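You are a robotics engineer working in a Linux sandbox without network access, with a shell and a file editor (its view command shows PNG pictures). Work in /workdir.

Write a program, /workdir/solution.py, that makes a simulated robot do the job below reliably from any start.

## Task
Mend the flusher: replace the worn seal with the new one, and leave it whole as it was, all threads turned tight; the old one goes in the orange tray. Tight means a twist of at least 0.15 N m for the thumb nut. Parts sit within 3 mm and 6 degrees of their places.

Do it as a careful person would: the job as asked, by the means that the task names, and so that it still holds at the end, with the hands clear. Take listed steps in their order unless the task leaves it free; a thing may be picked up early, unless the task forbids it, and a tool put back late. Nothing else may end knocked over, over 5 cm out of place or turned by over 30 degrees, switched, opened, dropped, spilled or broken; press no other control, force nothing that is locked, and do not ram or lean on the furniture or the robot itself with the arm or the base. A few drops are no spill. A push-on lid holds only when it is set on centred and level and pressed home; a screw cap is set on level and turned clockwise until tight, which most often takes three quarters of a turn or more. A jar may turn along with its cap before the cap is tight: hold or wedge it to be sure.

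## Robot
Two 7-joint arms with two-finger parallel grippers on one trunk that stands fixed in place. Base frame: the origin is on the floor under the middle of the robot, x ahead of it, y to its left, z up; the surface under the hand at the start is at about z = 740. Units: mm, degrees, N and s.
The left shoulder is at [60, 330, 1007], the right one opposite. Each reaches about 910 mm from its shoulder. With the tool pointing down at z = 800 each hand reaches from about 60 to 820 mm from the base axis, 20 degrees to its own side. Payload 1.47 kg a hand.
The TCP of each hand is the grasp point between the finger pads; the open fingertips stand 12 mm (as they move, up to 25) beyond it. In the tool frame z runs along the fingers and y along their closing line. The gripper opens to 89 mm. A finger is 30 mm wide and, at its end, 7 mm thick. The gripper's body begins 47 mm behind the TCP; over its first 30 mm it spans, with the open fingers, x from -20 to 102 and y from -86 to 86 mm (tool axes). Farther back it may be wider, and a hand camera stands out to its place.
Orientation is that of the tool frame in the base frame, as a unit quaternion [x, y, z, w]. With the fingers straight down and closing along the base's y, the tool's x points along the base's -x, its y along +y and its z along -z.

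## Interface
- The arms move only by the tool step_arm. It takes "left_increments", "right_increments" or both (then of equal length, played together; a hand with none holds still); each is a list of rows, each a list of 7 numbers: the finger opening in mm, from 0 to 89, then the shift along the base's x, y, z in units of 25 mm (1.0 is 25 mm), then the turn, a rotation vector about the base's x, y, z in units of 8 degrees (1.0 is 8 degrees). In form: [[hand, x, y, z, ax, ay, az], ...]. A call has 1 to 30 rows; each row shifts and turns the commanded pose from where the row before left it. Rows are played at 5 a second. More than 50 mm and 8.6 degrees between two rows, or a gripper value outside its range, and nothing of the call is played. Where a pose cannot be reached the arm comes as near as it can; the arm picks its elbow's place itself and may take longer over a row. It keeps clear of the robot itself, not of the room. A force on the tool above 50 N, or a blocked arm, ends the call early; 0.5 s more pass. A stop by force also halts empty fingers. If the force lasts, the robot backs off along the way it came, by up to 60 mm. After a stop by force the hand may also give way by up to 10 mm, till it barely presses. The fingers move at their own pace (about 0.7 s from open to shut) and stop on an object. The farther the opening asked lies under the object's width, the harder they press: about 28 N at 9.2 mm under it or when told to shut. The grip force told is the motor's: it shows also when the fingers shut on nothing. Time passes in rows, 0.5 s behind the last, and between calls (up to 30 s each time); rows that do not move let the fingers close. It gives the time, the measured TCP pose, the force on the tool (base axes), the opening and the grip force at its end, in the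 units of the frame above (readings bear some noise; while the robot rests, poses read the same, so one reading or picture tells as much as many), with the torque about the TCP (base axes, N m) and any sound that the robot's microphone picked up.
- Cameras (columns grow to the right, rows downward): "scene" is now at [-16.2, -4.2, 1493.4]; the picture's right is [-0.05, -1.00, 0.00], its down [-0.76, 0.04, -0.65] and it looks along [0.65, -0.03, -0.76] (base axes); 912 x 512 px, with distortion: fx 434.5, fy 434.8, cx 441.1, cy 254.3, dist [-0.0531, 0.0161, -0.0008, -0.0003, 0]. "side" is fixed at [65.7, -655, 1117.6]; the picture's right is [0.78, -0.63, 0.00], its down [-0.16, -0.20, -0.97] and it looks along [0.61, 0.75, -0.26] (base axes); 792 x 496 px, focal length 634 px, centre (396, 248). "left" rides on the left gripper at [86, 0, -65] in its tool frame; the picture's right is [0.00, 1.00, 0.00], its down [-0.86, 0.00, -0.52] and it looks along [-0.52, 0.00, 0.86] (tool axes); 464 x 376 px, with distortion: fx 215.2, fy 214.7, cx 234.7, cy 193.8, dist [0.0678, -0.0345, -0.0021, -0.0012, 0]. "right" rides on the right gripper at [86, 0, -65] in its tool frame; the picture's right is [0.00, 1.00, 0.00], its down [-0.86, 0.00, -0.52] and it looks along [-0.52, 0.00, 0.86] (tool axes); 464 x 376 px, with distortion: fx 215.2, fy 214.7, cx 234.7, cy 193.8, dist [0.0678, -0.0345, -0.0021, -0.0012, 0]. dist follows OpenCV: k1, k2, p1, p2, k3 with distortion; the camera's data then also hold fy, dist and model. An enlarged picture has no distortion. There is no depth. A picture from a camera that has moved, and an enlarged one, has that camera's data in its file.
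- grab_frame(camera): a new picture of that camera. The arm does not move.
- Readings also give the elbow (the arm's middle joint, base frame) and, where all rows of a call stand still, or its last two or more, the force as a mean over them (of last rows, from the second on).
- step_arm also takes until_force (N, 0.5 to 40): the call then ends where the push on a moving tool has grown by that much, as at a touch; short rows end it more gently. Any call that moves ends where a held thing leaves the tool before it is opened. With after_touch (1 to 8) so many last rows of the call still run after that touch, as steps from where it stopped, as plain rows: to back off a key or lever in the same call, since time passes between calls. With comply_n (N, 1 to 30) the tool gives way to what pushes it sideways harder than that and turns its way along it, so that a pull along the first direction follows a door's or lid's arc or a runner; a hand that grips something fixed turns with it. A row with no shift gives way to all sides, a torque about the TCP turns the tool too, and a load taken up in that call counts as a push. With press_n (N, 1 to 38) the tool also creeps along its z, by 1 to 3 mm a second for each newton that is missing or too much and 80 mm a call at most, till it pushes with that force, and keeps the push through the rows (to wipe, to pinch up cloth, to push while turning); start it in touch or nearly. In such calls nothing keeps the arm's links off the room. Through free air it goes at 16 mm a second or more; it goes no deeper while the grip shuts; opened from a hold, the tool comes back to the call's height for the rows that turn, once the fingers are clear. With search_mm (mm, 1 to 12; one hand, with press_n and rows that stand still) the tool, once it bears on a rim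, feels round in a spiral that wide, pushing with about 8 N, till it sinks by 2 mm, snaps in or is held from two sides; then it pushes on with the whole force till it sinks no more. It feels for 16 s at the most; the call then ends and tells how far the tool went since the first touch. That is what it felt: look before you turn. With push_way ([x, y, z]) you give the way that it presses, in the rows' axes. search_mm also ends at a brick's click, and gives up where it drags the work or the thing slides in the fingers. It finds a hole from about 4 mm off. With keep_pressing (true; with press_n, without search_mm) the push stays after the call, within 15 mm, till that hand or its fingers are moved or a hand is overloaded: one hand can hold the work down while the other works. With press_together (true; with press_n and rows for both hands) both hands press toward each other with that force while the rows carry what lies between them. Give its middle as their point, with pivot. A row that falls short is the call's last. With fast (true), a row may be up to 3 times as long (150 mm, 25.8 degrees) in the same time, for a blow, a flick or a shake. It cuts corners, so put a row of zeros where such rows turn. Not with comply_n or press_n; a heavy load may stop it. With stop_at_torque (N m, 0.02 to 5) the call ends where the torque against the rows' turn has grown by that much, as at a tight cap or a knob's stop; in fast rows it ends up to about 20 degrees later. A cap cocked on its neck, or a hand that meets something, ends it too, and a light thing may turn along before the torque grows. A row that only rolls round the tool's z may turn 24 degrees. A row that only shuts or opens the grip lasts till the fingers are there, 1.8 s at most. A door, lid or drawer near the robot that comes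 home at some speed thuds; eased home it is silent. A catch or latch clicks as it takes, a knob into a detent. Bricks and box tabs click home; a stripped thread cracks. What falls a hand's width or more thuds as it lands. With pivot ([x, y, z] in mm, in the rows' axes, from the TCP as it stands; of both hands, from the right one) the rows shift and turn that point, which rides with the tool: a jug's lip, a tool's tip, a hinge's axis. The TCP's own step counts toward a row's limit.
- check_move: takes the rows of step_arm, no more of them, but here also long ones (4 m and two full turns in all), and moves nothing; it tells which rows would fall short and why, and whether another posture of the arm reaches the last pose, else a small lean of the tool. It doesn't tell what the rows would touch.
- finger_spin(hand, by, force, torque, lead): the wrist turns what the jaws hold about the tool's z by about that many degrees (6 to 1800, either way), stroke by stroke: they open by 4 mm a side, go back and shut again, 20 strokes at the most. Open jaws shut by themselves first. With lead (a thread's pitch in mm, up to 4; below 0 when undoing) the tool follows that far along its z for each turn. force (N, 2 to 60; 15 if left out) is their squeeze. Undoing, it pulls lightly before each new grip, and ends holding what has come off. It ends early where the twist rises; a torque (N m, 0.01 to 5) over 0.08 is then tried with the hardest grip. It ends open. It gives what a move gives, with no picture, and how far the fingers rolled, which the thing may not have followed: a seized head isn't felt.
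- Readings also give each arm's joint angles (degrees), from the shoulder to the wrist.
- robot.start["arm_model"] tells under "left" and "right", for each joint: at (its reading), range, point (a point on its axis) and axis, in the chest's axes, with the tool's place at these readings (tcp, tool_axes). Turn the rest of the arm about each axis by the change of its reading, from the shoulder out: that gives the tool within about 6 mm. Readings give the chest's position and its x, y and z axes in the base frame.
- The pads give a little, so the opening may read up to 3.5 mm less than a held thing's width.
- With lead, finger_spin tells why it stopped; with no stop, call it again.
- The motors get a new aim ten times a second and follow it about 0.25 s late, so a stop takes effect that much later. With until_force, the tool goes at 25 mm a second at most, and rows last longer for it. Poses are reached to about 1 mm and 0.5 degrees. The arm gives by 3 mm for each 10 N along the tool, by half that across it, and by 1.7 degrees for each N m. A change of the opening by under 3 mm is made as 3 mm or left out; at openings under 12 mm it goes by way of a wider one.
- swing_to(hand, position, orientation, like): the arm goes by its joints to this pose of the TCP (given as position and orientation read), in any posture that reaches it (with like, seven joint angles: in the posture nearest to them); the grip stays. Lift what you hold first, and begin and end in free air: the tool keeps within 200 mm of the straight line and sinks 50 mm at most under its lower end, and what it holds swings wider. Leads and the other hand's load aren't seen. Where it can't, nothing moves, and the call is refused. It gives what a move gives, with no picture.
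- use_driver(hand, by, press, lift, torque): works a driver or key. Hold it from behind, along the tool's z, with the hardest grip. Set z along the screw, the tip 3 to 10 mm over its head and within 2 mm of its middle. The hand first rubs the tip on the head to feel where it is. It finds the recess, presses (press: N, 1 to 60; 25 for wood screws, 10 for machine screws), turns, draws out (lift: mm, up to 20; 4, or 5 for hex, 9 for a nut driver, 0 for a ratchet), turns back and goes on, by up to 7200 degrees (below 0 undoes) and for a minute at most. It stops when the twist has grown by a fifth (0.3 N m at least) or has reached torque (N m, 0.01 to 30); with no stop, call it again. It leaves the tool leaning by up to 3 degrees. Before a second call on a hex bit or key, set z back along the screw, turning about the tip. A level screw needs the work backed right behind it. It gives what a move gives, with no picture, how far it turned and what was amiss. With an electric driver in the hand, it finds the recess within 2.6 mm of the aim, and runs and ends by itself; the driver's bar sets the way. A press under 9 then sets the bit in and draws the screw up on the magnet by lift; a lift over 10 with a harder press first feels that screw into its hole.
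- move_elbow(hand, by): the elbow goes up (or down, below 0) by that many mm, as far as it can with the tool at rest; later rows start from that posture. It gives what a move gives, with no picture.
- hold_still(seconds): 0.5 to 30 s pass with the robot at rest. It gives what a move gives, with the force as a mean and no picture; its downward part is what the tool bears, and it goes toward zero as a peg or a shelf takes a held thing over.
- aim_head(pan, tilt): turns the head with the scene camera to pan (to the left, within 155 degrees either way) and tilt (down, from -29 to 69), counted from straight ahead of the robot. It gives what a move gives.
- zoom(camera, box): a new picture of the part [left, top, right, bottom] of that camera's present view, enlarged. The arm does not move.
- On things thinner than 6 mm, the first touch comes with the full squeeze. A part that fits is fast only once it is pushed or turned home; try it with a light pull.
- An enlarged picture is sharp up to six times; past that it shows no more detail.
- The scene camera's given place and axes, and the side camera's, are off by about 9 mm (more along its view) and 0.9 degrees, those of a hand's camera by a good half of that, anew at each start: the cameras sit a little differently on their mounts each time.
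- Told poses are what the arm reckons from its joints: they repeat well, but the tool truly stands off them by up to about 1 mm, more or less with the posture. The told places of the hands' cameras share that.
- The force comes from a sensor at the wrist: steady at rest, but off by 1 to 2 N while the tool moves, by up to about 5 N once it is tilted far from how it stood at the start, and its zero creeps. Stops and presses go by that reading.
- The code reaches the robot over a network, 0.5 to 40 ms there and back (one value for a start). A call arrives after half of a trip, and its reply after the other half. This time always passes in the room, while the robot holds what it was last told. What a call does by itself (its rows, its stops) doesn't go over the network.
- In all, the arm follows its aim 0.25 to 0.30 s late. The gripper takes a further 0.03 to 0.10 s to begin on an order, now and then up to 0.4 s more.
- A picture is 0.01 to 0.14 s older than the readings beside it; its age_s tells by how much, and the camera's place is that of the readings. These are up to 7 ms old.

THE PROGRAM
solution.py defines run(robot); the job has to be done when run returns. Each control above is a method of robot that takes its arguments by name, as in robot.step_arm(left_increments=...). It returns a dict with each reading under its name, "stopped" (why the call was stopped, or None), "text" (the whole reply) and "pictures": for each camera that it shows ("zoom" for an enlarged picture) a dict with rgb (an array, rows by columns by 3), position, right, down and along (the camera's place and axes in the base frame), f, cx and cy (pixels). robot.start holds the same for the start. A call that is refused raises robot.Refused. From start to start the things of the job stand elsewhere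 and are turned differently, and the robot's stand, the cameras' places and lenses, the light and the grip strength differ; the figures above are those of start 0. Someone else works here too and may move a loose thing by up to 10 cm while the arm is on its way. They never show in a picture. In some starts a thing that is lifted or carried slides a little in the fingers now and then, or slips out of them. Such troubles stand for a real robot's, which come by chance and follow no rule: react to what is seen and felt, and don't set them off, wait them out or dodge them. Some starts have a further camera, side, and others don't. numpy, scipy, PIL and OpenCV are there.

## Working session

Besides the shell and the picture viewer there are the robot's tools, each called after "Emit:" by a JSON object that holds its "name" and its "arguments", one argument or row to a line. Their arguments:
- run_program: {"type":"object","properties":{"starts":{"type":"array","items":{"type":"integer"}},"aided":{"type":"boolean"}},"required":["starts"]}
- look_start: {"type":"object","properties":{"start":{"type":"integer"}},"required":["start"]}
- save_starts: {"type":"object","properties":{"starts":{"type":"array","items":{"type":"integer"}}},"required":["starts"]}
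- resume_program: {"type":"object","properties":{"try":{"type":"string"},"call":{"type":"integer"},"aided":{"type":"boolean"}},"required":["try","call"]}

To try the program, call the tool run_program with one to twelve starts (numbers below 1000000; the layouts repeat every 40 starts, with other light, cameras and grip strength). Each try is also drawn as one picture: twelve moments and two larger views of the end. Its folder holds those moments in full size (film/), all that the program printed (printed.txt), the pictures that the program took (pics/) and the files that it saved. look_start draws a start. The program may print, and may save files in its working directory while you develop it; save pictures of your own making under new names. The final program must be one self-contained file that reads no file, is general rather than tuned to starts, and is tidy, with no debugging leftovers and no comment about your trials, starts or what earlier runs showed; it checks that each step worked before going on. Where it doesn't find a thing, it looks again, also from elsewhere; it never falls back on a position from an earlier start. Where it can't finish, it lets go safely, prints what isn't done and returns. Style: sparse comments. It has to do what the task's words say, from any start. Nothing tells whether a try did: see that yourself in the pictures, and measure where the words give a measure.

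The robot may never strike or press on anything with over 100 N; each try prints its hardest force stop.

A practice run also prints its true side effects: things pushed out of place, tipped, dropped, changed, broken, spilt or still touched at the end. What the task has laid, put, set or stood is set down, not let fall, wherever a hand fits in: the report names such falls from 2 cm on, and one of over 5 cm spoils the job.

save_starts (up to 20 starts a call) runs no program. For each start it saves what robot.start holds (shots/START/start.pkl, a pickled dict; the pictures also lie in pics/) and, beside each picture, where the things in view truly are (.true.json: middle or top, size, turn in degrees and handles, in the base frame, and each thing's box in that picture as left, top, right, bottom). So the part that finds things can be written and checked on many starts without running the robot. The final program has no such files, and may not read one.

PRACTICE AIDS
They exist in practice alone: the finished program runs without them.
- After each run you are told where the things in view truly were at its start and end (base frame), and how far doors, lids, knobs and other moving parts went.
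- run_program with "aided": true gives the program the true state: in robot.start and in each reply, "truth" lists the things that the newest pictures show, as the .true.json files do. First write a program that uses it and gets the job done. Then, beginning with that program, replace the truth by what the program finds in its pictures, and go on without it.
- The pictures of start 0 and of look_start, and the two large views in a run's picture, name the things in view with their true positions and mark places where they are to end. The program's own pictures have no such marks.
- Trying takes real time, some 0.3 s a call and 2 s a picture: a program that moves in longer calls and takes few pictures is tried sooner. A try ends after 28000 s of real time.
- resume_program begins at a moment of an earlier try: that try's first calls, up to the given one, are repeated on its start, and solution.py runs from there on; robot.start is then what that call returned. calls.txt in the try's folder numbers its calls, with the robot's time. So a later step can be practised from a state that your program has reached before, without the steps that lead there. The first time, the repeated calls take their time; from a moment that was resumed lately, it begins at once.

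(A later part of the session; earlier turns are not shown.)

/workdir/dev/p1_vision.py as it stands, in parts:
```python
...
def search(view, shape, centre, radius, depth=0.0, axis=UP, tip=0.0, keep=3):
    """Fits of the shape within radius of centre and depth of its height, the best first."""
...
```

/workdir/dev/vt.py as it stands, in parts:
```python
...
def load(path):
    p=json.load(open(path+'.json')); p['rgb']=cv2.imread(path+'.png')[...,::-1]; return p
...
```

```bash
cd /workdir/dev; sed -n 401,760p p4_job.py; cat build.py; cat off.py ed.py
```

```text
        self.reach_down(arm, raised(pose, part.rests), part)
        part.fast, slack = False, arm.force
        if part is self.nut:
            self.unscrew(pose)
        else:
            self.close_on(arm, part, self.flusher + part.offset + part.rests * UP)
        self.stack.remove(part)
        if part not in (self.cap, self.nut):
            arm.play(pose_for(arm.hold, at(self.flusher, arm.held()[0][2]), heading_of(pose)), 1.0)
        forces = (25, 35) if part is self.cap else (5, 5, 6, 6, 7, 8, 8, 9)
        if not self.slide(arm, pose.place[2] + ROD + 9, slack, [(force, 5.0) for force in forces]):
            self.leave_on_rod(arm)
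            raise Trouble(f"the {part.name} sticks on the rod")

    def leave_on_rod(self, arm):
        part = arm.part
        part.rests, part.checked, part.fast = max(arm.held()[0][2] - TABLE, part.home), False, False
        self.stack.append(part)
        arm.let_go(part.width + 16)
        self.withdraw(arm)

    def stroke(self, pose, way, **options):
        """Turns the open hand back, then the nut by one stroke (way 1 is clockwise), about the wrist's middle."""
        arm, nut = self.arm, self.nut
        for swing in (0, way * STROKE / 2):
            arm.move(Pose(pose.place + nut.rests * UP, turn(swing * UP) @ tool(arm.heading(self.flusher))))
        arm.spin(by=way * STROKE, lead=way * PITCH, **options)
        nut.rests = float(np.clip(nut.rests - way * PITCH * STROKE / 360, nut.home, nut.home + THREAD))

    def unscrew(self, pose):
        arm, nut = self.arm, self.nut
        for _ in range(30):
            if nut.rests >= nut.home + THREAD - 0.3 or "come off" in arm.stopped:
                self.close_on(arm, nut, self.flusher + (arm.told.place[2] - pose.place[2]) * UP)
                if arm.feel(raised(arm.aim, 7), 3, 1.4):
                    return
                arm.let_go(nut.width + 16)
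            self.stroke(pose, -1, force=30)
        raise Trouble("the thumb nut doesn't come off")

    def snug(self):
        """The last degrees, pressing down so that the flusher doesn't turn along; gives the twist reached."""
        arm = self.arm
        arm.move(Pose(arm.aim.place, turn(15 * UP) @ tool(arm.heading(self.flusher))))
        slack, twists = arm.torque[2], []
        arm.grip(0)
        arm.play(raised(arm.aim, -3.5), 1.2)
        while len(twists) < 34 and sum(twists[-3:]) < 3 * 2 * TIGHT:
            arm.play(Pose(arm.aim.place, turn(-1.2 * UP) @ arm.aim.axes), 1.0)
            twists.append(arm.torque[2] - slack)
        log("  snug", [int(100 * t) for t in twists], arm.force, arm.width)  #D
        arm.play(raised(arm.aim, 3.5), 2.0)
        arm.grip(self.nut.width + 16)
        return np.convolve(twists, np.ones(3) / 3).max()

    def tighten(self):
        arm, nut = self.arm, self.nut
        pose = self.over_part(arm, nut)
        self.reach_down(arm, raised(pose, nut.rests), nut)
        twists = [0.0]
        for _ in range(int((nut.rests - nut.home) / PITCH * 360 / STROKE) + 6):
            self.stroke(pose, 1, torque=TIGHT)
            if arm.stopped:
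                twists.append(self.snug())
            if twists[-1] > 1.6 * TIGHT or sum(twist > 1.25 * TIGHT for twist in twists) > 1:
                break
        self.withdraw(arm)
        self.over_part(arm, nut)
        nut.fast = nut.rests == nut.home and max(twists) > 1.25 * TIGHT
        if not nut.fast:
            raise Trouble("the thumb nut isn't tight")

    def thread(self, arm, pose, entry):
        """Lowers the held part past the height at which it has to find a hole or a shaft; gives the pose that did it."""
        for hop in HOPS:
            aim = Pose(pose.place + hop, pose.axes)
            arm.feel(raised(aim, entry + 2), 6)
            if arm.feel(raised(aim, entry - 5), 4, 1.2):
                return aim
            level = arm.aim.place[2] - pose.place[2]
            log("   caught", arm.part.name, round(level - entry, 1), hop, arm.told.place - arm.aim.place, arm.force)  #D
            if level < entry - 1.7 and (arm.part is self.cap or arm.feel(raised(aim, entry - 5), 8, 1.2)):
                return aim
            arm.feel(raised(aim, max(level, entry) + 2), 8)
        arm.feel(raised(pose, ROD + 9), 8)
        raise Trouble(f"the {arm.part.name} doesn't go on")

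    def suits(self, arm, part, hold):
        """Whether the part can be put where it belongs when it is held like that."""
        if part is self.worn:
            return self.over_tray(arm, hold) is not None
        room = self.room(arm, ["flusher"], part.width + 16)
        return (-12 < tilt_of(hold.axis) < max(part.tilts) + 15
                and room.choose([hold], self.flusher, (part.home, ROD + 12))[1] is not None)

    def put_on(self, part):
        arm = self.arm
        end = part.home + THREAD * (part is self.nut)
        for _ in range(3):
            pose = self.over_flusher(arm, [arm.hold], part, (end, ROD + 12), ROD + 12, part.shape.radius + 10)[1]
            if not self.sight_hold(arm):
                break
        pose = pose_for(arm.hold, self.flusher, heading_of(pose))
        arm.move(raised(pose, ROD + 8), 20.0)
        slack = arm.force
        for entry in part.entries:
            pose = self.thread(arm, pose, entry)
        if part is self.cap:
            arm.feel(raised(pose, end - 12), 22, 1.2)
        elif self.slide(arm, pose.place[2] + end + 4, slack, [(5, 5.0), (6, 5.0), (7, 3.0), (9, 2.0), (11, 2.0)]):
            arm.feel(raised(arm.aim, -10), 4, 1.2)
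        log("   on", part.name, round(arm.told.place[2] - pose.place[2] - end, 1), arm.force)  #D
        self.leave_on_rod(arm)

    def press_cap(self):
        arm, cap = self.arm, self.cap
        if cap.rests != cap.home:
            pose = self.over_part(arm, cap)
            pose = raised(Pose(pose.place + cap.offset, pose.axes), cap.shape.height - cap.level + cap.bite)
            arm.grip(0)
            arm.move(raised(pose, cap.rests + 6), 20.0)
            arm.feel(raised(pose, cap.home - 20), 22, 1.2)
            self.withdraw(arm)
            self.over_part(arm, cap)
        cap.fast = cap.rests == cap.home
        if not cap.fast:
            raise Trouble("the rod cap isn't home")

    # ------------------------------------------------------------ on the table

    def free_spots(self, arms, wide):
        """Free places on the table, first those with room round them, near the flusher and handy for the arms."""
        places, edge = self.table
        gaps = cKDTree(np.vstack(self.things() + self.bad_spots)[:, :2]).query(places[:, :2])[0]
        cost = np.linalg.norm(places - self.flusher, axis=1) - np.minimum(edge, 110)
        cost -= 2 * np.minimum(gaps, 200 if wide else 90)
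        for arm in arms:
            away = np.linalg.norm((places - arm.shoulder)[:, :2], axis=1)
            cost += 3 * np.abs(away - np.clip(away, *((430, 490) if wide else (330, 600))))
        free = (edge > 45) & (gaps > 55)
        return places[free][np.argsort(cost[free])]

    def park(self, arm, taker):
        """Puts what the arm holds on the table, where the taker can get it and, if need be, right it."""
        part = arm.part
        stance, askew = part.stance(arm.hold)
        room, unfit = self.room(arm, opening=part.width + 16), []
        for place in self.free_spots({arm, taker}, askew or abs(tilt_of(stance.axis) - 10) > 40):
            if any(apart(place, p) < 50 for p in unfit):
                continue
            pose = room.choose([stance], place, (0, HOVER))[1]
            if pose is None or room.clearance(pose) < 12:
                continue
            part.put(pose, arm.hold, TABLE)
            grasp = next(self.grasps(taker, part), None)
            if grasp and part.askew_after(grasp) < max(askew, 1) and self.room(arm).path(arm.aim, raised(pose, 35)):
                self.travel(arm, raised(pose, 35))
                self.set_down(arm, place)
                return
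            unfit.append(place)
        raise Trouble(f"there is no room for the {part.name}")

    def set_down(self, arm, place):
        part = arm.part
        self.sight_hold(arm)
        pose = pose_for(part.stance(arm.hold)[0], place, heading_of(arm.aim))
        arm.move(raised(pose, 30), 20.0)
        touched = not (arm.feel(raised(pose, 13), 4) and arm.feel(raised(pose, -14), 3, 1.2))
        log("  down", part.name, round(arm.aim.place[2] - pose.place[2], 1), arm.force)  #D
        if not touched or arm.aim.place[2] - pose.place[2] > 17:
            self.bad_spots.append(place[None])
            arm.feel(raised(pose, 35), 4)
            raise Trouble(f"there is no flat top under the {part.name}")
        part.put(arm.told, arm.hold, place[2])
        arm.let_go(part.width + 14)
        arm.move(raised(arm.aim, HOVER), 15.0)
        self.sight_part(arm, part)

    def grasps(self, arm, part):
        """Poses in which the arm can take a loose part, the best first."""
        trays = [name for name, place in (("tray", self.tray), ("spares", self.spares)) if apart(place, part.base) < 92]
        room = self.room(arm, [part, *trays], part.width + 16)
        if lean(part.axis) > 20:
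            poses = (pose for pose in part.righting_grasps(arm.heading(part.base))
                     if min(room.clearance(raised(pose, z)) for z in (0, HOVER / 2, HOVER)) > 2)
        else:
            holds = part.holds(part.floor() < TABLE + 8)
            good = [hold for hold in holds if self.suits(arm, part, hold)]
            poses = (room.choose(some, part.base, (0, HOVER))[1] for some in (good, *([hold] for hold in holds)))
        return filter(None, poses)

    def way_to(self, part, arms):
        """The first of the arms that can get to a loose part, and its grasp."""
        return next(((arm, pose) for arm in arms for pose in self.grasps(arm, part)
                     if self.room(arm).path(arm.aim, raised(pose, HOVER)) is not None), (None, None))

    def pick(self, part, arms):
        for _ in range(4):
            before, (arm, pose) = part.base, self.way_to(part, arms)
            if arm is None:
                raise Trouble(f"the {part.name} is out of reach")
            if not arm.calibrated:
                part.base = self.calibrate(arm, part.shape, before, part.axis)
                if part.base is None:
                    part.lose(before)
                return
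            arm.opening, axis = part.width + 16, part.axis
            self.travel(arm, raised(pose, HOVER))
            self.sight_part(arm, part)
            if np.linalg.norm(part.base - before) < 4 and axis @ part.axis > 0.998:
                self.reach_down(arm, Pose(pose.place + part.base - before, pose.axes), part)
                self.close_on(arm, part, part.base, part.axis)
                arm.move(raised(arm.aim, 30), 10.0)
                return
        raise Trouble(f"the {part.name} doesn't hold still")

    def over_tray(self, arm, hold):
        room = self.room(arm, ["tray", self.worn], self.worn.width + 14)
        return room.choose([self.worn.stance(hold)[0]], self.tray, (0, 90))[1]

    def by_tray(self):
        return sorted(self.arms, key=lambda arm: apart(arm.shoulder, self.tray))

    def discard(self, arm):
        for _ in range(4):
            before, pose = self.tray, self.over_tray(arm, arm.hold)
            if pose is None or self.room(arm).path(arm.aim, raised(pose, 90)) is None:
                self.park(arm, self.by_tray()[0])
                return
            self.travel(arm, raised(pose, 90))
            place, whole = tray_in(arm.look(), before, 110)
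            log("  tray", whole, place is not None and err("orange tray", place))  #D
            if place is None:
                places = (tray_in(view, spot, 110)[0] for spot, view in self.overviews(before))
                place = next((place for place in places if place is not None), None)
            if place is None:
                break
            self.tray = place
            if whole and apart(before, place) < 10:
                self.set_down(arm, before)
                place, whole = tray_in(arm.look(), before, 110)
                if whole:
                    self.tray = place
                return
        raise Trouble("the orange tray can't be found")

    # ------------------------------------------------------------ the order of work

    def remover(self):
        """The arm to take the worn seal off with: if there is one, that which can also reach the tray."""
        for arm in (self.arm, self.other(self.arm)):
            room = self.room(arm, ["flusher"], self.worn.width + 16)
            hold = room.choose(self.worn.holds(), self.flusher, (self.worn.home, ROD + 8))[0]
            if hold and self.suits(arm, self.worn, hold):
                return arm
        return self.arm

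    def step(self):
        """Does the next thing that is due; tells whether there was one."""
        save_state(self)  #D
        holder = next((a for a in self.arms if a.part), None)
        missing = [p for p in self.loose() if p.base is None]
        top = self.stack[-1] if self.stack else None
        arm = self.remover() if top is self.worn else self.arm
        in_order = self.stack == self.wanted[:len(self.stack)]
        due = self.wanted[len(self.stack)] if in_order and top is not self.cap else None
        if arm is None:
            self.survey()
        elif not arm.calibrated:
            self.meet_flusher(arm)
        elif holder and holder.part is self.worn:
            self.discard(holder)
        elif holder is arm and arm.part is due and self.discarded() and self.suits(arm, due, arm.hold):
            self.put_on(due)
        elif holder:
            self.park(holder, arm)
        elif top and not top.checked:
            self.over_part(arm, top)
        elif missing:
            self.seek(missing[0])
        elif not in_order:
            self.take_off(arm, top)
        elif not self.discarded():
            self.pick(self.worn, self.by_tray())
        elif top is self.nut and not top.fast and top.rests < top.home + THREAD + 3:
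            self.tighten()
        elif top is self.cap and not top.fast:
            self.press_cap()
        elif top and top.rests != top.home:
            self.take_off(arm, top)
        elif due:
            self.pick(due, [arm, self.other(arm)])
        else:
            return False
        return True

    def work(self):
        troubles = []
        for _ in range(120):
            try:
                if not self.step():
                    return
            except (Trouble, self.robot.Refused) as trouble:
                log("TROUBLE", trouble)  #D
                print("Trouble:", trouble)  #D
                troubles.append(str(trouble))
                if troubles.count(str(trouble)) > (5 if isinstance(trouble, Lost) else 2):
                    raise
                for arm in self.arms:
                    if self.arm and not arm.part:
                        self.withdraw(arm)
        raise Trouble("the work doesn't get on")

    def let_go_safely(self, arm):
        if arm.part and apart(arm.held()[0], self.flusher) < 5:
            arm.feel(raised(arm.aim, -ROD), 4)
            self.leave_on_rod(arm)
        elif arm.part:
            self.park(arm, arm)

    def finish(self):
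        """Empties the hands and takes them away."""
        for arm in self.arms if self.arm else []:
            for action in (self.let_go_safely, self.lower_and_open, self.withdraw, self.give_way):
                try:
                    action(arm)
                except (Trouble, self.robot.Refused) as trouble:
                    print(f"While clearing the {arm.side} hand: {trouble}.")

    def lower_and_open(self, arm):
        if arm.part:
            arm.feel(Pose(at(arm.aim.place, TABLE), arm.aim.axes), 4)
            arm.let_go(arm.part.width + 16)

    def undone(self):
        items = [] if self.tray is not None and self.discarded() else ["the worn seal isn't in the orange tray"]
        items += [f"the {p.name} isn't in its place" for p in self.wanted
                  if p not in self.stack or not p.checked or p.rests != p.home]
        return items + ["the thumb nut isn't tight"] * (not self.nut.fast)


def run(robot):
    robot = Spy(robot)  #D
    job = Job(robot)
    restore(job, globals())  #D
    try:
        job.work()
    except (Trouble, robot.Refused) as trouble:
        print(f"Stopped: {trouble}.")
    job.finish()
    for item in job.undone():
        print(f"Not done: {item}.")
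"""build.py [final] | build.py resume RUN CALL [code]"""
import sys,re,pickle,zlib,base64
final='final' in sys.argv
out=[]
for f in ('p1_vision','p2_arm','p3_plan','p4_job'):
    for l in open(f'/workdir/dev/{f}.py').read().split('\n'):
        if re.match(r'from (p\d_\w+|dbg) import',l): continue
        if final and l.rstrip().endswith('#D'): continue
        out.append(l)
s='\n'.join(out)
s=re.sub(r'\n{4,}','\n\n\n',s)
if not final:
    dbg=open('/workdir/dev/dbg.py').read()
    if 'resume' in sys.argv:
        from off import states
        base,ds=states(sys.argv[2]); d=[d for d in ds if d['n']==int(sys.argv[3])][0]
        blob=base64.b64encode(zlib.compress(pickle.dumps((base,d,sys.argv[4] if len(sys.argv)>4 else '')))).decode()
        dbg=dbg.replace('RESUME=None',f'import pickle,zlib,base64\nRESUME=pickle.loads(zlib.decompress(base64.b64decode("{blob}")))')
    s=s.replace('UP = np.array',dbg+'\nUP = np.array',1)
open('/workdir/solution.py','w').write(s.rstrip()+'\n')
compile(s,'solution.py','exec')
print(len(s.split('\n')),'lines')
import pickle,sys
sys.path.insert(0,'/workdir/dev')
def states(run):
    base=pickle.load(open(f'/workdir/runs/{run}/base.pkl','rb')); ds=[]
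    with open(f'/workdir/runs/{run}/states.pkl','rb') as f:
        while True:
            try: ds.append(pickle.load(f))
            except EOFError: return base,ds
def job_at(run,n=None):
    import p4_job,dbg
    dbg.log=p4_job.log=lambda *a:print(*a)
    p4_job.keep=lambda *a,**k:None
    base,ds=states(run); d=ds[-1] if n is None else [d for d in ds if d['n']==n][0]
    class R: start=base['start']
    job=p4_job.Job(R); dbg.load_state(job,base,d,vars(p4_job)); return job
class F:
    def __init__(s,name): s.name='/workdir/dev/'+name; s.s=open(s.name).read()
    def rep(s,a,b,n=1):
        assert s.s.count(a)==n,(a,s.s.count(a))
        s.s=s.s.replace(a,b); s.save()
    def block(s,start,end,new):
        i=s.s.index(start); j=s.s.index(end,i+1) if end else len(s.s)
        s.s=s.s[:i]+new+s.s[j:]; s.save()
    def save(s): open(s.name,'w').write(s.s)
```

```bash
cd /workdir/runs; cat ../dev/dbg.py; grep -n -A12 -B25 -m1 TROUBLE 020_start6/log.txt | cut -c1-220; tail -n 20 020_start6/log.txt | cut -c1-220
```

```text
import numpy as np, time
np.set_printoptions(precision=1,suppress=True,linewidth=250)
S={'t':0,'truth':{},'n':0,'t0':time.time(),'lines':[]}
def log(*a):
    S['lines'].append(' '.join([f"[{S['n']} {S['t']:.0f}s]"]+[str(x).replace('array','').replace('np.float64','') for x in a]))
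    with open('log.txt','a') as f: f.write(S['lines'][-1]+'\n')
def err(name,p,part=None):
    t=S['truth'].get(name)
    if t is None: return f'at {np.round(p,1)}'
    c=np.array(t.get('centre',t.get('top')),float)
    if part is not None: c[2]-=part.shape.height/2
    d=np.array(p)-c
    return f"err {np.round(d if part is not None else d[:2],1)}"+(f" tilt {t['tilt']}" if t.get('tilt') else '')
class Spy:
    def __init__(s,r):
        s.r=r; s.start=RESUME[0]['start'] if RESUME else r.start; s.Refused=r.Refused; s.note(r.start)
    def note(s,r):
        S['t']=r.get('time_s',S['t'])
        for t in r.get('truth',[]) or []: S['truth'][t['name']]=t
    def __getattr__(s,n):
        f=getattr(s.r,n)
        def g(**k):
            r=f(**k); S['n']+=1; s.note(r)
            extra=[l for l in r['text'].split('\n') if l.strip() and not l.startswith(('left_','right_','chest','head','time_s','stopped')) and 'allow a turn' not in l]
            if n not in('zoom','grab_frame','aim_head'):
                h=k.get('hand') or ('left' if 'left_increments' in k else 'right')
                odd=r.get('stopped') and 'until_force' not in k
                if extra or odd or n!='step_arm':
                    log('      #',n,{a:b for a,b in k.items() if not isinstance(b,list)},'|',r.get('stopped'),extra,r[h+'_position'],r[h+'_gripper_width'],np.round(r[h+'_joint angles']))
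                with open('trace.txt','a') as fh:
                    rows=k.get(h+'_increments') or [[0]*7]
                    fh.write(f"{S['n']} {S['t']} {n} {h} n{len(rows)} g{rows[0][0]:.0f} d{np.round(np.sum(rows,0)[1:4]*25,1)} p{r[h+'_position']} F{r[h+'_ft_force']} T{r[h+'_wrist_torque']} w{r[h+'_gripper_width']} j{np.round(r[h+'_joint angles'])} {r.get('stopped')} {extra}\n")
            return r
        return g

def keep(kind,view,**k):
    import pickle
    S['k']=S.get('k',0)+1
    d=dict(kind=kind,n=S['n'],rgb=view.rgb.astype(np.uint8),eye=view.eye,axes=view.axes,f=view.f,c=view.c,dist=view.dist,fingers=view.fingers,load=view.load and ([tuple(d) for d in view.load[0].drums],*view.load[1:]),**k)
    with open('views.pkl','ab') as f: pickle.dump(d,f)

RESUME=None
def plain(job):
    P=('base','axis','last_seen','rests','offset','checked','fast','strayed')
    return dict(n=S['n'],job={k:getattr(job,k) for k in('flusher','tray','spares','bad_spots','false_finds')},arm=job.arm and job.arm.side,stack=[p.name for p in job.stack],
        parts={p.name:{k:getattr(p,k) for k in P} for p in job.parts},
        arms={a.side:dict(aim=tuple(a.aim),told=tuple(a.told),opening=a.opening,width=a.width,mount=a.mount,calibrated=a.calibrated,part=a.part and a.part.name,hold=a.hold and tuple(a.hold)) for a in job.arms})
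def save_state(job):
    import pickle
    if job.arm and not S.get('saved'):
        S['saved']=1
        st=dict(job.robot.start); st.pop('truth',None)
        st['pictures']={k:dict(v,rgb=np.zeros_like(v['rgb'])) for k,v in st['pictures'].items() if k in('left','right')}
        pickle.dump(dict(start=st,table=job.table,leaflet=job.leaflet),open('base.pkl','wb'))
    with open('states.pkl','ab') as f: pickle.dump(plain(job),f)
    log('STEP',[p.name for p in job.stack[-1:]],[a.part.name for a in job.arms if a.part])
def load_state(job,base,d,G):
    by={p.name:p for p in job.parts}
    job.table,job.leaflet=base['table'],base['leaflet']
    job.__dict__.update(d['job']); job.stack=[by[n] for n in d['stack']]
    for n,v in d['parts'].items(): by[n].__dict__.update(v)
    for a in job.arms:
        v=d['arms'][a.side]; a.__dict__.update(v)
        a.aim,a.told=G['Pose'](*v['aim']),G['Pose'](*v['told']); a.part=by.get(v['part']); a.hold=v['hold'] and G['Hold'](*v['hold'])
        if a.side==d['arm']: job.arm=a
def restore(job,G):
    if RESUME:
        base,d,code=RESUME
        load_state(job,base,d,G); S['n']=d['n']
        r=job.robot.hold_still(seconds=0.5)
        for a in job.arms: a.read(r)
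        try: exec(code,dict(G,job=job,arm=job.arm,robot=job.robot))
        except G['Trouble'] as t: log('induced',t)
68-[142 393s]   hold lift tube 0.59 [ 0.   0.7 -0.1] | 0.62 [ 0.5  0.8 -0.4] [-0.1 -0.1  0. ]  true err [-0.9  0.3 -0. ]
69-[145 399s]   down lift tube 0.2 [ 0.2 -0.5 -0.1]
70-[148 401s]   spot lift tube 8 1 (0.67, (0.0), ([0., 0., 1.]), 'err [-0.8  0.1  0. ]')
71-[148 401s] STEP ['worn seal'] []
72-[151 404s]   flusher 4 [0.85, 0.37, 0.29] err [-0.4 -0.7]
73-[152 404s]   rod 0.53 [-0.3  0.1  0. ] err [-0.7 -0.6]
74-[152 404s]   level worn seal 0.77 0.77 [-0.  -0.4 -0.4] home
75-[155 412s]   grip worn seal 44.4 [ 0.7  0.5 -0.2]
76-[157 414s]    rubs worn seal 98.9 [ 0.6  0.8 -0.3]
77-[159 420s] STEP [] ['worn seal']
78-[163 431s]   tray True err [1.6 1.1]
79-[167 446s]   hold worn seal 0.69 [0.1 0.7 0. ] | 0.77 [ 0.3  0.8 -0.2] [-0.1 -2.1 -0. ]  true err [-0.8  0.4 -0.6] tilt 2
80-[170 451s]   down worn seal 8.5 [ 0.4  0.3 -0.2]
81-[173 454s]   spot worn seal 8 1 (0.85, (0.0), ([0., 0., 1.]), 'err [-1.2 -0.2  0. ]')
82-[173 454s] STEP [] []
83-[181 477s] cal 0 50 [(([-2.8,  6. , -3.2]), 0.69)]
84-[183 482s] cal 50 16 [(([ 5.1,  0.5, -3.3]), 0.76)]
85-[185 486s] cal -50 16 [(([-8.2, -5.7, -3.3]), 0.57)]
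86-[187 488s] cal 0 16 [(([ 2.9,  4.9, -3.4]), 0.71)]
87-[187 488s] mount [ 6.1  1.2 -2.2 -0.3  0.2  0. ] 0.67 err [-0.5 -0.1]
88-[187 488s] STEP [] []
89-[189 491s]   spot worn seal 8 1 (0.84, (0.0), ([0., 0., 1.]), 'err [-1.5 -0.   0. ]')
90-[192 496s]   grip worn seal 44.4 [ 0.1 -0.5 -0.3]
91-[193 498s] STEP [] ['worn seal']
92-[194 501s]       # step_arm {} | None ['right hand out of reach, approached as far as the arm can: row 14 (row 14: the arm is stretched; short by 22.0 mm and 1.0 degrees)'] [749.5, -130.2, 859.6] 43.6 [-154.  -76.  11
93:[194 501s] TROUBLE the right arm didn't get where it was sent (fell short)
94-[194 501s] STEP [] ['worn seal']
95-[195 502s]       # step_arm {} | None ['right hand out of reach, approached as far as the arm can: row 1 (row 1: the arm is stretched; short by 22.0 mm and 1.0 degrees)'] [750.0, -130.7, 859.2] 43.6 [-154.  -76.  112.
96-[195 502s] TROUBLE the right arm didn't get where it was sent (fell short)
97-[195 502s] STEP [] ['worn seal']
98-[196 503s]       # step_arm {} | None ['right hand out of reach, approached as far as the arm can: row 1 (row 1: the arm is stretched; short by 22.0 mm and 1.0 degrees)'] [750.2, -131.3, 858.3] 43.6 [-153.  -76.  112.
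99-[196 503s] TROUBLE the right arm didn't get where it was sent (fell short)
100-[199 513s]       # move_elbow {'hand': 'right', 'by': 300} | None ['right hand out of reach, approached as far as the arm can: row 1'] [586.8, -72.0, 803.2] 43.6 [-134.  -35.  145.  111.  -98.  -21.  103.]
101-[200 513s]   hold worn seal 0.22 [ 1.4 -0.3  0.9] | 0.58 [ 3.8 -0.1  0.2] [-4.5 -3.6 -2.6] SLID true err [0.5 0.9 3.4] tilt 3
102-[203 518s]   down worn seal 4.4 [ 0.  -0.7  0. ]
103-[206 521s]   spot worn seal 8 1 (0.78, (0.0), ([0., 0., 1.]), 'err [-0.2  0.3  0. ]')
[183 482s] cal 50 16 [(([ 5.1,  0.5, -3.3]), 0.76)]
[185 486s] cal -50 16 [(([-8.2, -5.7, -3.3]), 0.57)]
[187 488s] cal 0 16 [(([ 2.9,  4.9, -3.4]), 0.71)]
[187 488s] mount [ 6.1  1.2 -2.2 -0.3  0.2  0. ] 0.67 err [-0.5 -0.1]
[187 488s] STEP [] []
[189 491s]   spot worn seal 8 1 (0.84, (0.0), ([0., 0., 1.]), 'err [-1.5 -0.   0. ]')
[192 496s]   grip worn seal 44.4 [ 0.1 -0.5 -0.3]
[193 498s] STEP [] ['worn seal']
[194 501s]       # step_arm {} | None ['right hand out of reach, approached as far as the arm can: row 14 (row 14: the arm is stretched; short by 22.0 mm and 1.0 degrees)'] [749.5, -130.2, 859.6] 43.6 [-154.  -76.  113. 
[194 501s] TROUBLE the right arm didn't get where it was sent (fell short)
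[194 501s] STEP [] ['worn seal']
[195 502s]       # step_arm {} | None ['right hand out of reach, approached as far as the arm can: row 1 (row 1: the arm is stretched; short by 22.0 mm and 1.0 degrees)'] [750.0, -130.7, 859.2] 43.6 [-154.  -76.  112.   
[195 502s] TROUBLE the right arm didn't get where it was sent (fell short)
[195 502s] STEP [] ['worn seal']
[196 503s]       # step_arm {} | None ['right hand out of reach, approached as far as the arm can: row 1 (row 1: the arm is stretched; short by 22.0 mm and 1.0 degrees)'] [750.2, -131.3, 858.3] 43.6 [-153.  -76.  112.   
[196 503s] TROUBLE the right arm didn't get where it was sent (fell short)
[199 513s]       # move_elbow {'hand': 'right', 'by': 300} | None ['right hand out of reach, approached as far as the arm can: row 1'] [586.8, -72.0, 803.2] 43.6 [-134.  -35.  145.  111.  -98.  -21.  103.]
[200 513s]   hold worn seal 0.22 [ 1.4 -0.3  0.9] | 0.58 [ 3.8 -0.1  0.2] [-4.5 -3.6 -2.6] SLID true err [0.5 0.9 3.4] tilt 3
[203 518s]   down worn seal 4.4 [ 0.  -0.7  0. ]
[206 521s]   spot worn seal 8 1 (0.78, (0.0), ([0., 0., 1.]), 'err [-0.2  0.3  0. ]')
```

```bash
cd /workdir/runs; grep -n -A70 -B14 -m1 TROUBLE 020_start29/log.txt | cut -c1-200
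```

```text
64-[132 367s]   rod 0.65 [0.1 1.3 0. ] err [-0.5  0.9]
65-[132 367s]   level lift tube 0.77 0.78 [ 0.1 -1.1  0.2] home
66-[135 374s]   grip lift tube 23.2 [ 0.1 -0.5  0.7]
67-[137 379s] STEP ['worn seal'] ['lift tube']
68-[141 386s]   hold lift tube 0.6 [-0.2 -0.3 -0. ] | 0.61 [ 0.  -0.2 -0.1] [-0.2 -0.1  0. ]  true err [-0.8  0.7  0.4]
69-[144 392s]   down lift tube 0.1 [0.3 0.2 0.3]
70-[147 394s]   spot lift tube 8 1 (0.62, (0.0), ([0., 0., 1.]), 'err [-1.   0.3  0. ]')
71-[147 394s] STEP ['worn seal'] []
72-[149 397s]   flusher 4 [0.84, 0.34, 0.34] err [-0.8  0.6]
73-[150 397s]   rod 0.78 [-0.  -0.2  0. ] err [-0.8  0.4]
74-[150 397s]   level worn seal 0.78 0.57 [1.2 0.1 3.8] home
75-[153 405s]   grip worn seal 43.6 [ 0.  -0.3  0.5]
76-[155 410s] STEP [] ['worn seal']
77-[157 419s]       # step_arm {'until_force': 7} | stopped in row 30 (left hand): the held thing left the tool; the commanded pose is now the measured one ['heard: thud'] [659.5, -38.2, 895.8] 35.6 [
78:[157 419s] TROUBLE the worn seal has left the hand
79-[157 419s] STEP [] []
80-[159 420s]   spot worn seal 150 1 (0.68, (4.0), ([0., 0., 1.]), 'err [ 0.5 -0.1  4. ]')
81-[159 420s] STEP [] []
82-[168 445s] cal 0 50 [(([ -4.6,   4.7, -10.2]), 0.56)]
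83-[170 451s] cal 50 16 [(([ 14.5,  10.5, -14. ]), 0.1)]
84-[171 451s] cal 50 130 [(([54.3, 37.2, -9.7]), 0.75)]
85-[174 459s]       # move_elbow {'hand': 'right', 'by': 300} | None ['right hand out of reach, approached as far as the arm can: row 1'] [709.7, 1.0, 785.4] 88.8 [ 20.  58.  11.  62. -12.  51. -44.]
86-[175 459s] cal -50 16 [(([-6., -2., -7.]), 0.41)]
87-[177 462s] cal 0 16 [(([ 1.9,  1.3, -9.8]), 0.53)]
88-[179 463s] cal 25 16 [(([ 2.1,  1.4, -9.6]), 0.53)]
89-[179 463s] mount [ 5.   3.9 -8.7 -0.   0.4 -0.2] 0.52 err [-0.5 -0.4]
90-[179 463s] STEP [] []
91-[181 465s]   spot worn seal 8 1 (0.6, (4.0), ([0., 0., 1.]), 'err [-2.1 -1.3  4. ]')
92-[184 470s]   grip worn seal 36.0 [-1.2  0.3  1. ]
93-[184 470s] TROUBLE the worn seal has left the hand
94-[185 472s] STEP [] []
95-[187 473s]   spot worn seal 150 1 (0.64, (4.0), ([0., 0., 1.]), 'err [-1.  -0.8  4. ]')
96-[187 473s] STEP [] []
97-[189 479s]   spot worn seal 8 1 (0.6, (4.0), ([0., 0., 1.]), 'err [-2.5 -1.4  4. ]')
98-[192 484s]   grip worn seal 35.6 [-0.6  0.6  2.3]
99-[192 484s] TROUBLE the worn seal has left the hand
100-[193 486s] STEP [] []
101-[195 487s]   spot worn seal 150 1 (0.65, (4.0), ([0., 0., 1.]), 'err [-1.2 -1.3  4. ]')
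102-[195 487s] STEP [] []
103-[197 493s]   spot worn seal 8 1 (0.6, (4.0), ([0., 0., 1.]), 'err [-2.6 -1.6  4. ]')
104-[200 498s]   grip worn seal 36.0 [-1.1  0.   2.5]
105-[200 498s] TROUBLE the worn seal has left the hand
106-[201 500s] STEP [] []
107-[203 502s]   spot worn seal 150 1 (0.66, (4.0), ([0., 0., 1.]), 'err [-0.7 -1.9  4. ]')
108-[203 502s] STEP [] []
109-[205 508s]   spot worn seal 8 1 (0.59, (4.0), ([0., 0., 1.]), 'err [-1.8 -2.   4. ]')
110-[208 513s]   grip worn seal 36.0 [-0.9  0.6  1.4]
111-[208 513s] TROUBLE the worn seal has left the hand
112-[209 515s] STEP [] []
113-[211 516s]   spot worn seal 150 1 (0.62, (4.0), ([0., 0., 1.]), 'err [-0.9 -1.4  4. ]')
114-[211 516s] STEP [] []
115-[213 522s]   spot worn seal 8 1 (0.58, (4.0), ([0., 0., 1.]), 'err [-2.3 -1.7  4. ]')
116-[216 527s]   grip worn seal 35.6 [-1.3  0.2  2.6]
117-[216 527s] TROUBLE the worn seal has left the hand
```

```bash
cd /workdir/runs; awk '$1>=159 && $1<=199' 020_start6/trace.txt | sed -e 's/F\[[^]]*\] T\[[^]]*\]//' | cut -c1-190; python3 -c "
import pickle
b=pickle.load(open('020_start6/base.pkl','rb'))
m=b['start']['arm_model']['right']
for k,v in m.items(): print(k,v)
"
```

```text
159 419.8 step_arm left n20 g36 d[ 0.   0.  98.9] p[541.4, 69.0, 915.2]  w44.4 j[ 13.   4.  15. 138.  -5.   5.   4.] None []
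160 421.1 step_arm left n3 g36 d[ 54.1 -44.4   0. ] p[595.6, 24.3, 915.4]  w44.4 j[ 22.  15.   6. 121. -20.  10.  23.] None []
161 427.6 step_arm left n30 g36 d[110.6 -90.7 -42.3] p[706.3, -66.1, 873.6]  w44.4 j[ 34.  44.  -2.  82. -22.  23.  35.] None []
162 431.0 step_arm left n14 g36 d[ 51.6 -42.3 -19.8] p[757.6, -108.1, 854.3]  w44.4 j[ 35.  64.  -2.  50. -19.  36.  34.] None []
164 433.3 step_arm left n4 g36 d[-92.7   5.6   0. ] p[665.9, -101.9, 853.6]  w44.4 j[ 36.  43.  -1.  88. -24.  18.  34.] None []
165 439.9 step_arm left n30 g36 d[-146.5    8.7  -31. ] p[518.8, -92.8, 824.0]  w44.4 j[ 44.  28.  -5. 120. -32.  -2.  35.] None []
166 445.8 step_arm left n27 g36 d[-131.8    7.8  -27.9] p[386.5, -85.1, 797.1]  w44.4 j[ 67.  22. -22. 140. -32. -18.  31.] None []
168 446.9 step_arm left n1 g36 d[ 0.5  0.5 -5.1] p[387.4, -84.1, 791.6]  w44.4 j[ 67.  23. -22. 140. -32. -19.  31.] None []
169 449.0 step_arm left n4 g36 d[ -0.1  -1.3 -18.9] p[385.7, -85.6, 772.5]  w44.4 j[ 68.  27. -23. 140. -30. -22.  30.] None []
170 450.9 step_arm left n23 g36 d[  0.   0. -27.] p[386.1, -85.5, 768.2]  w44.4 j[ 68.  28. -23. 139. -30. -23.  30.] stopped in row 7 (left hand): the force on the tool changed by as much a
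171 452.1 step_arm left n1 g62 d[0. 0. 0.] p[386.1, -85.5, 768.2]  w62.4 j[ 68.  28. -23. 139. -30. -23.  30.] None []
172 453.6 step_arm left n5 g62 d[ 0.  0. 62.] p[386.7, -85.5, 830.6]  w62.4 j[ 59.  15. -14. 140. -36. -12.  32.] None []
174 454.6 step_arm right n1 g89 d[0. 0. 0.] p[330.5, -449.9, 1132.0]  w88.8 j[-40. -34.  11. 120.   6.  94.  -7.] None []
175 456.9 step_arm left n8 g62 d[  0.    0.  301.7] p[385.7, -85.3, 1132.4]  w62.4 j[ 17. -18.  31. 119.  15.  43. -11.] None []
176 460.3 step_arm left n14 g62 d[-55.7 535.2  -0.4] p[329.8, 449.2, 1132.0]  w62.4 j[-12. -34.  -8. 120.  -4.  94.   5.] None []
177 462.3 step_arm right n7 g89 d[ 43.9 269.7   0. ] p[375.0, -180.4, 1131.6]  w88.8 j[-22. -30.  33. 112.  16.  94. -13.] None []
178 468.8 step_arm right n30 g89 d[   6.8   42.2 -143.4] p[380.2, -138.2, 987.5]  w88.8 j[-19. -27.  43. 132.  19.  70. -14.] None []
179 475.4 step_arm right n30 g89 d[   6.8   42.2 -143.4] p[386.2, -96.2, 844.5]  w88.8 j[-22.  -3.  58. 141.   4.  41.  -3.] None []
180 476.8 step_arm right n4 g89 d[  0.9   5.6 -19.1] p[387.6, -90.5, 824.9]  w88.8 j[-22.   3.  58. 141.  -5.  37.   3.] None []
182 482.5 step_arm right n10 g89 d[ -2.8   6.  -45. ] p[384.0, -84.4, 779.7]  w88.8 j[-11.  13.  46. 141. -19.  31.  64.] None []
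184 486.0 step_arm right n13 g89 d[5.1 0.5 0. ] p[389.6, -84.6, 779.6]  w88.8 j[-30.  23.  64. 140. -37.  35. -24.] None []
186 488.2 step_arm right n7 g89 d[-6.7 -4.9  1.4] p[382.4, -90.2, 780.8]  w88.8 j[-21.  15.  56. 142. -24.  32.  18.] None []
188 491.0 step_arm right n5 g64 d[ 6.2 -0.7 49.9] p[388.0, -90.3, 831.3]  w64.0 j[-64. -21.  85. 159. -64. -29.  60.] None []
190 491.9 step_arm right n1 g64 d[-0.7  0.   0. ] p[387.6, -90.4, 831.1]  w64.0 j[-64. -21.  84. 160. -64. -29.  60.] None []
191 495.0 step_arm right n13 g64 d[  0.1   0.  -62.1] p[388.1, -90.8, 768.7]  w64.0 j[-86. -38. 113. 160. -45. -46.  52.] None []
192 496.5 step_arm right n1 g36 d[0. 0. 0.] p[388.0, -90.9, 768.7]  w44.4 j[-86. -38. 113. 160. -45. -46.  52.] None []
193 497.7 step_arm right n3 g36 d[ 0.  0. 30.] p[387.5, -90.1, 798.5]  w44.4 j[-79. -29. 103. 160. -52. -38.  53.] None []
194 501.3 step_arm right n14 g36 d[383.9 -41.9  63.9] p[749.5, -130.2, 859.6]  w43.6 j[-154.  -76.  113.   29. -106.  -60.  160.] None ['right hand out of reach, approached as far as the arm
195 502.3 step_arm right n1 g36 d[22.3 -2.   3.1] p[750.0, -130.7, 859.2]  w43.6 j[-154.  -76.  112.   29. -104.  -60.  160.] None ['right hand out of reach, approached as far as the arm can
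196 503.3 step_arm right n1 g36 d[21.8 -1.5  3.5] p[750.2, -131.3, 858.3]  w43.6 j[-153.  -76.  112.   30. -105.  -60.  160.] None ['right hand out of reach, approached as far as the arm can
197 509.9 step_arm right n30 g36 d[-130.6   49.4  -44.3] p[617.8, -83.3, 813.1]  w43.6 j[-118.  -55.  116.  102.  -87.  -44.  110.] None []
198 511.9 step_arm right n7 g36 d[-30.5  11.5 -10.3] p[587.1, -71.9, 803.4]  w43.6 j[-112.  -53.  116.  111.  -82.  -42.  103.] None []
199 513.2 move_elbow right n1 g0 d[0 0 0] p[586.8, -72.0, 803.2]  w43.6 j[-134.  -35.  145.  111.  -98.  -21.  103.] None ['right hand out of reach, approached as far as the arm can: row 1']
at [58.77, -27.29, -21.45, 121.47, -9.73, 84.31, -139.6]
range [[-175.0, 175.0], [-116.0, 118.0], [-175.0, 175.0], [-3.0, 181.0], [-175.0, 175.0], [-95.0, 178.0], [-175.0, 175.0]]
point [[60.0, -330.0, 0.0], [60.0, -330.0, 0.0], [-9.7, -444.8, 260.4], [29.3, -417.7, 282.8], [302.7, -201.3, 324.5], [302.7, -201.3, 324.5], [360.5, -152.1, 227.5]]
axis [[0.0, 0.0, 1.0], [-0.8551, 0.5185, 0.0], [-0.2377, -0.392, 0.8887], [-0.6273, 0.7605, 0.1677], [0.7566, 0.6461, -0.1001], [-0.6494, 0.7604, -0.0006], [-0.0003, -0.001, -1.0]]
slides [False, False, False, False, False, False, False]
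tcp [360.5, -152.2, 77.7]
tool_axes [[-1.0, -0.0017, 0.0003], [-0.0017, 1.0, -0.001], [-0.0003, -0.001, -1.0]]
```

View /workdir/runs/020_start6/film.png

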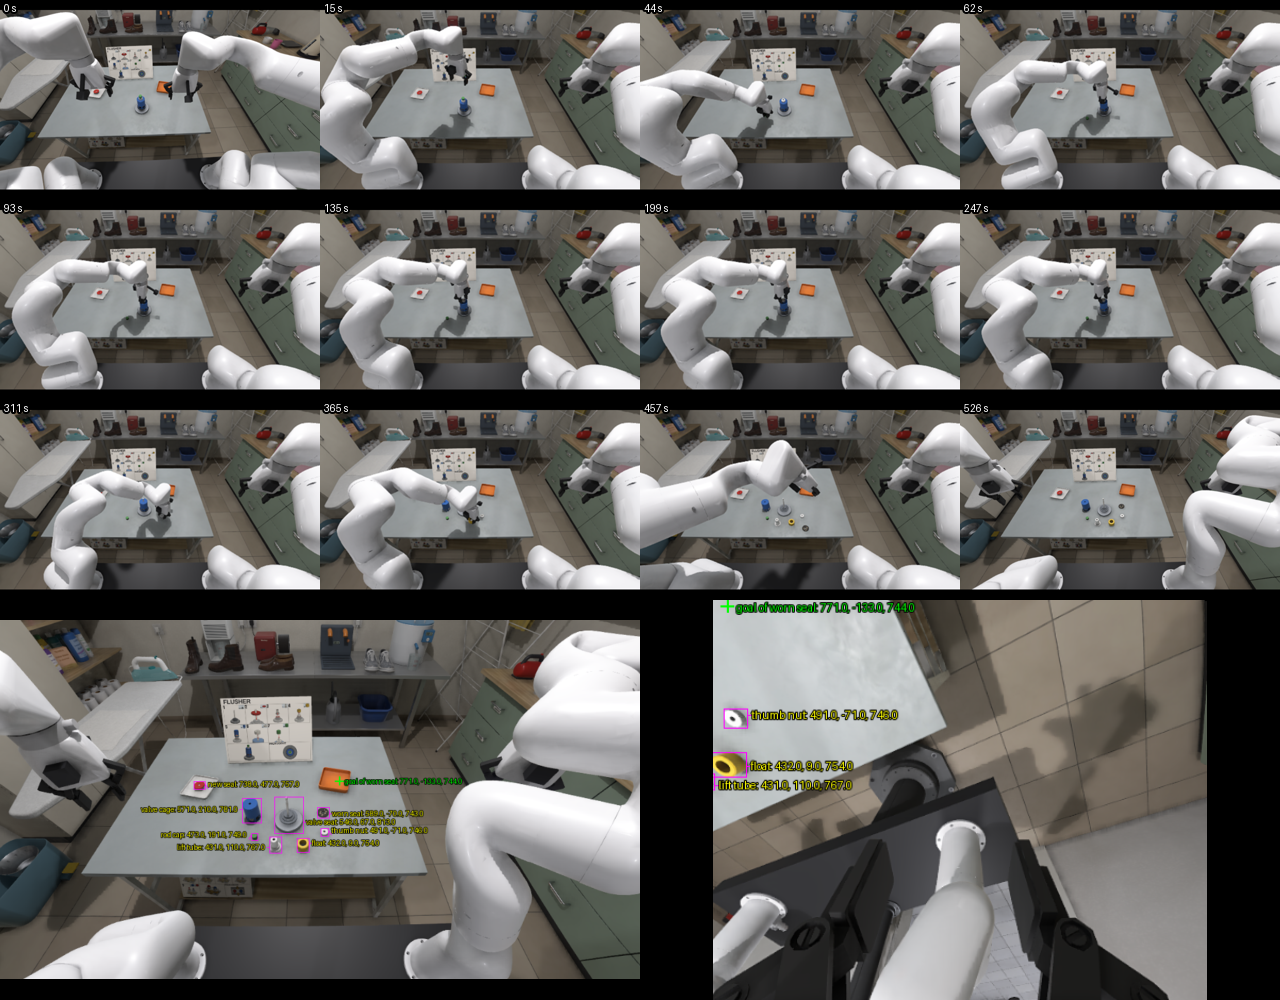

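```bash
cd /workdir/runs; ls -d 0* | tr '\n' ' '; echo; python3 - <<'E'
import glob,re,numpy as np
for f in sorted(glob.glob('01[6-9]_*/trace.txt')+glob.glob('02*/trace.txt')):
    J=[]
    for l in open(f):
        m=re.search(r' j\[([^\]]*)\]',l)
        if m: J.append([float(x) for x in m.group(1).replace('-',' -').split()])
    J=np.array(J)
    print(f.split('/')[0], np.abs(J[:,0]).max(), J[:,1].max(), np.abs(J[:,2]).max(), np.abs(J[:,4]).max(), J[:,5].min(), np.abs(J[:,6]).max(), sum('out of reach' in l and 'step_arm' in l for l in open(f)))
E
```

```text
003_start0 004_start0 005_start0 006_start0 007_start0 008_start0 009_start0 009_start1 009_start4 010_start0 011_start1 011_start10 011_start11 011_start12 011_start2 011_start3 011_start4 011_start5 011_start6 011_start7 011_start8 011_start9 012_start1 012_start10 012_start13 012_start14 012_start3 012_start6 013_start0 013_start1 013_start2 013_start3 014_start0 015_start2 016_start2 017_start10 017_start13 017_start15 017_start16 017_start17 017_start18 017_start19 017_start20 017_start21 017_start22 017_start23 017_start24 018_start10 018_start13 018_start16 018_start22 019_start10 019_start13 019_start16 019_start22 019_start25 019_start26 019_start27 019_start34 020_start10 020_start16 020_start25 020_start29 020_start3 020_start30 020_start34 020_start35 020_start38 020_start6 
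017_start10 64.0 55.0 43.0 34.0 41.0 150.0 0
017_start13 54.0 49.0 48.0 34.0 31.0 141.0 0
017_start15 84.0 45.0 58.0 56.0 -18.0 135.0 0
017_start16 84.0 74.0 44.0 36.0 -8.0 141.0 0
017_start17 53.0 38.0 62.0 37.0 24.0 152.0 0
017_start18 86.0 34.0 57.0 25.0 6.0 144.0 0
017_start19 58.0 67.0 49.0 52.0 -20.0 148.0 0
017_start20 62.0 66.0 46.0 36.0 -9.0 139.0 0
017_start21 70.0 53.0 68.0 61.0 -15.0 150.0 0
017_start22 55.0 70.0 44.0 34.0 -5.0 141.0 0
017_start23 68.0 55.0 66.0 50.0 -37.0 80.0 0
017_start24 97.0 54.0 104.0 123.0 -23.0 144.0 0
018_start10 64.0 55.0 44.0 34.0 42.0 150.0 0
018_start13 54.0 49.0 48.0 33.0 31.0 141.0 0
018_start16 84.0 74.0 45.0 37.0 1.0 141.0 0
018_start22 55.0 70.0 45.0 35.0 -2.0 141.0 0
019_start10 69.0 55.0 42.0 59.0 -2.0 150.0 0
019_start13 61.0 52.0 54.0 64.0 -9.0 141.0 0
019_start16 84.0 74.0 46.0 38.0 -77.0 141.0 0
019_start22 55.0 70.0 45.0 35.0 -5.0 141.0 0
019_start25 118.0 54.0 133.0 55.0 -67.0 159.0 0
019_start26 84.0 71.0 58.0 36.0 -74.0 140.0 0
019_start27 86.0 52.0 62.0 46.0 -48.0 141.0 0
019_start34 175.0 52.0 162.0 102.0 -17.0 143.0 0
020_start10 64.0 59.0 54.0 49.0 -0.0 150.0 0
020_start16 84.0 74.0 44.0 37.0 -8.0 141.0 0
020_start25 61.0 45.0 86.0 115.0 -17.0 159.0 0
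020_start29 41.0 66.0 43.0 44.0 -0.0 80.0 0
020_start3 50.0 41.0 76.0 108.0 -13.0 95.0 0
020_start30 67.0 51.0 56.0 70.0 -22.0 146.0 0
020_start34 77.0 68.0 51.0 71.0 -8.0 141.0 0
020_start35 77.0 61.0 51.0 98.0 14.0 141.0 0
020_start38 77.0 59.0 45.0 76.0 -4.0 140.0 0
020_start6 154.0 64.0 145.0 159.0 -94.0 160.0 3
```

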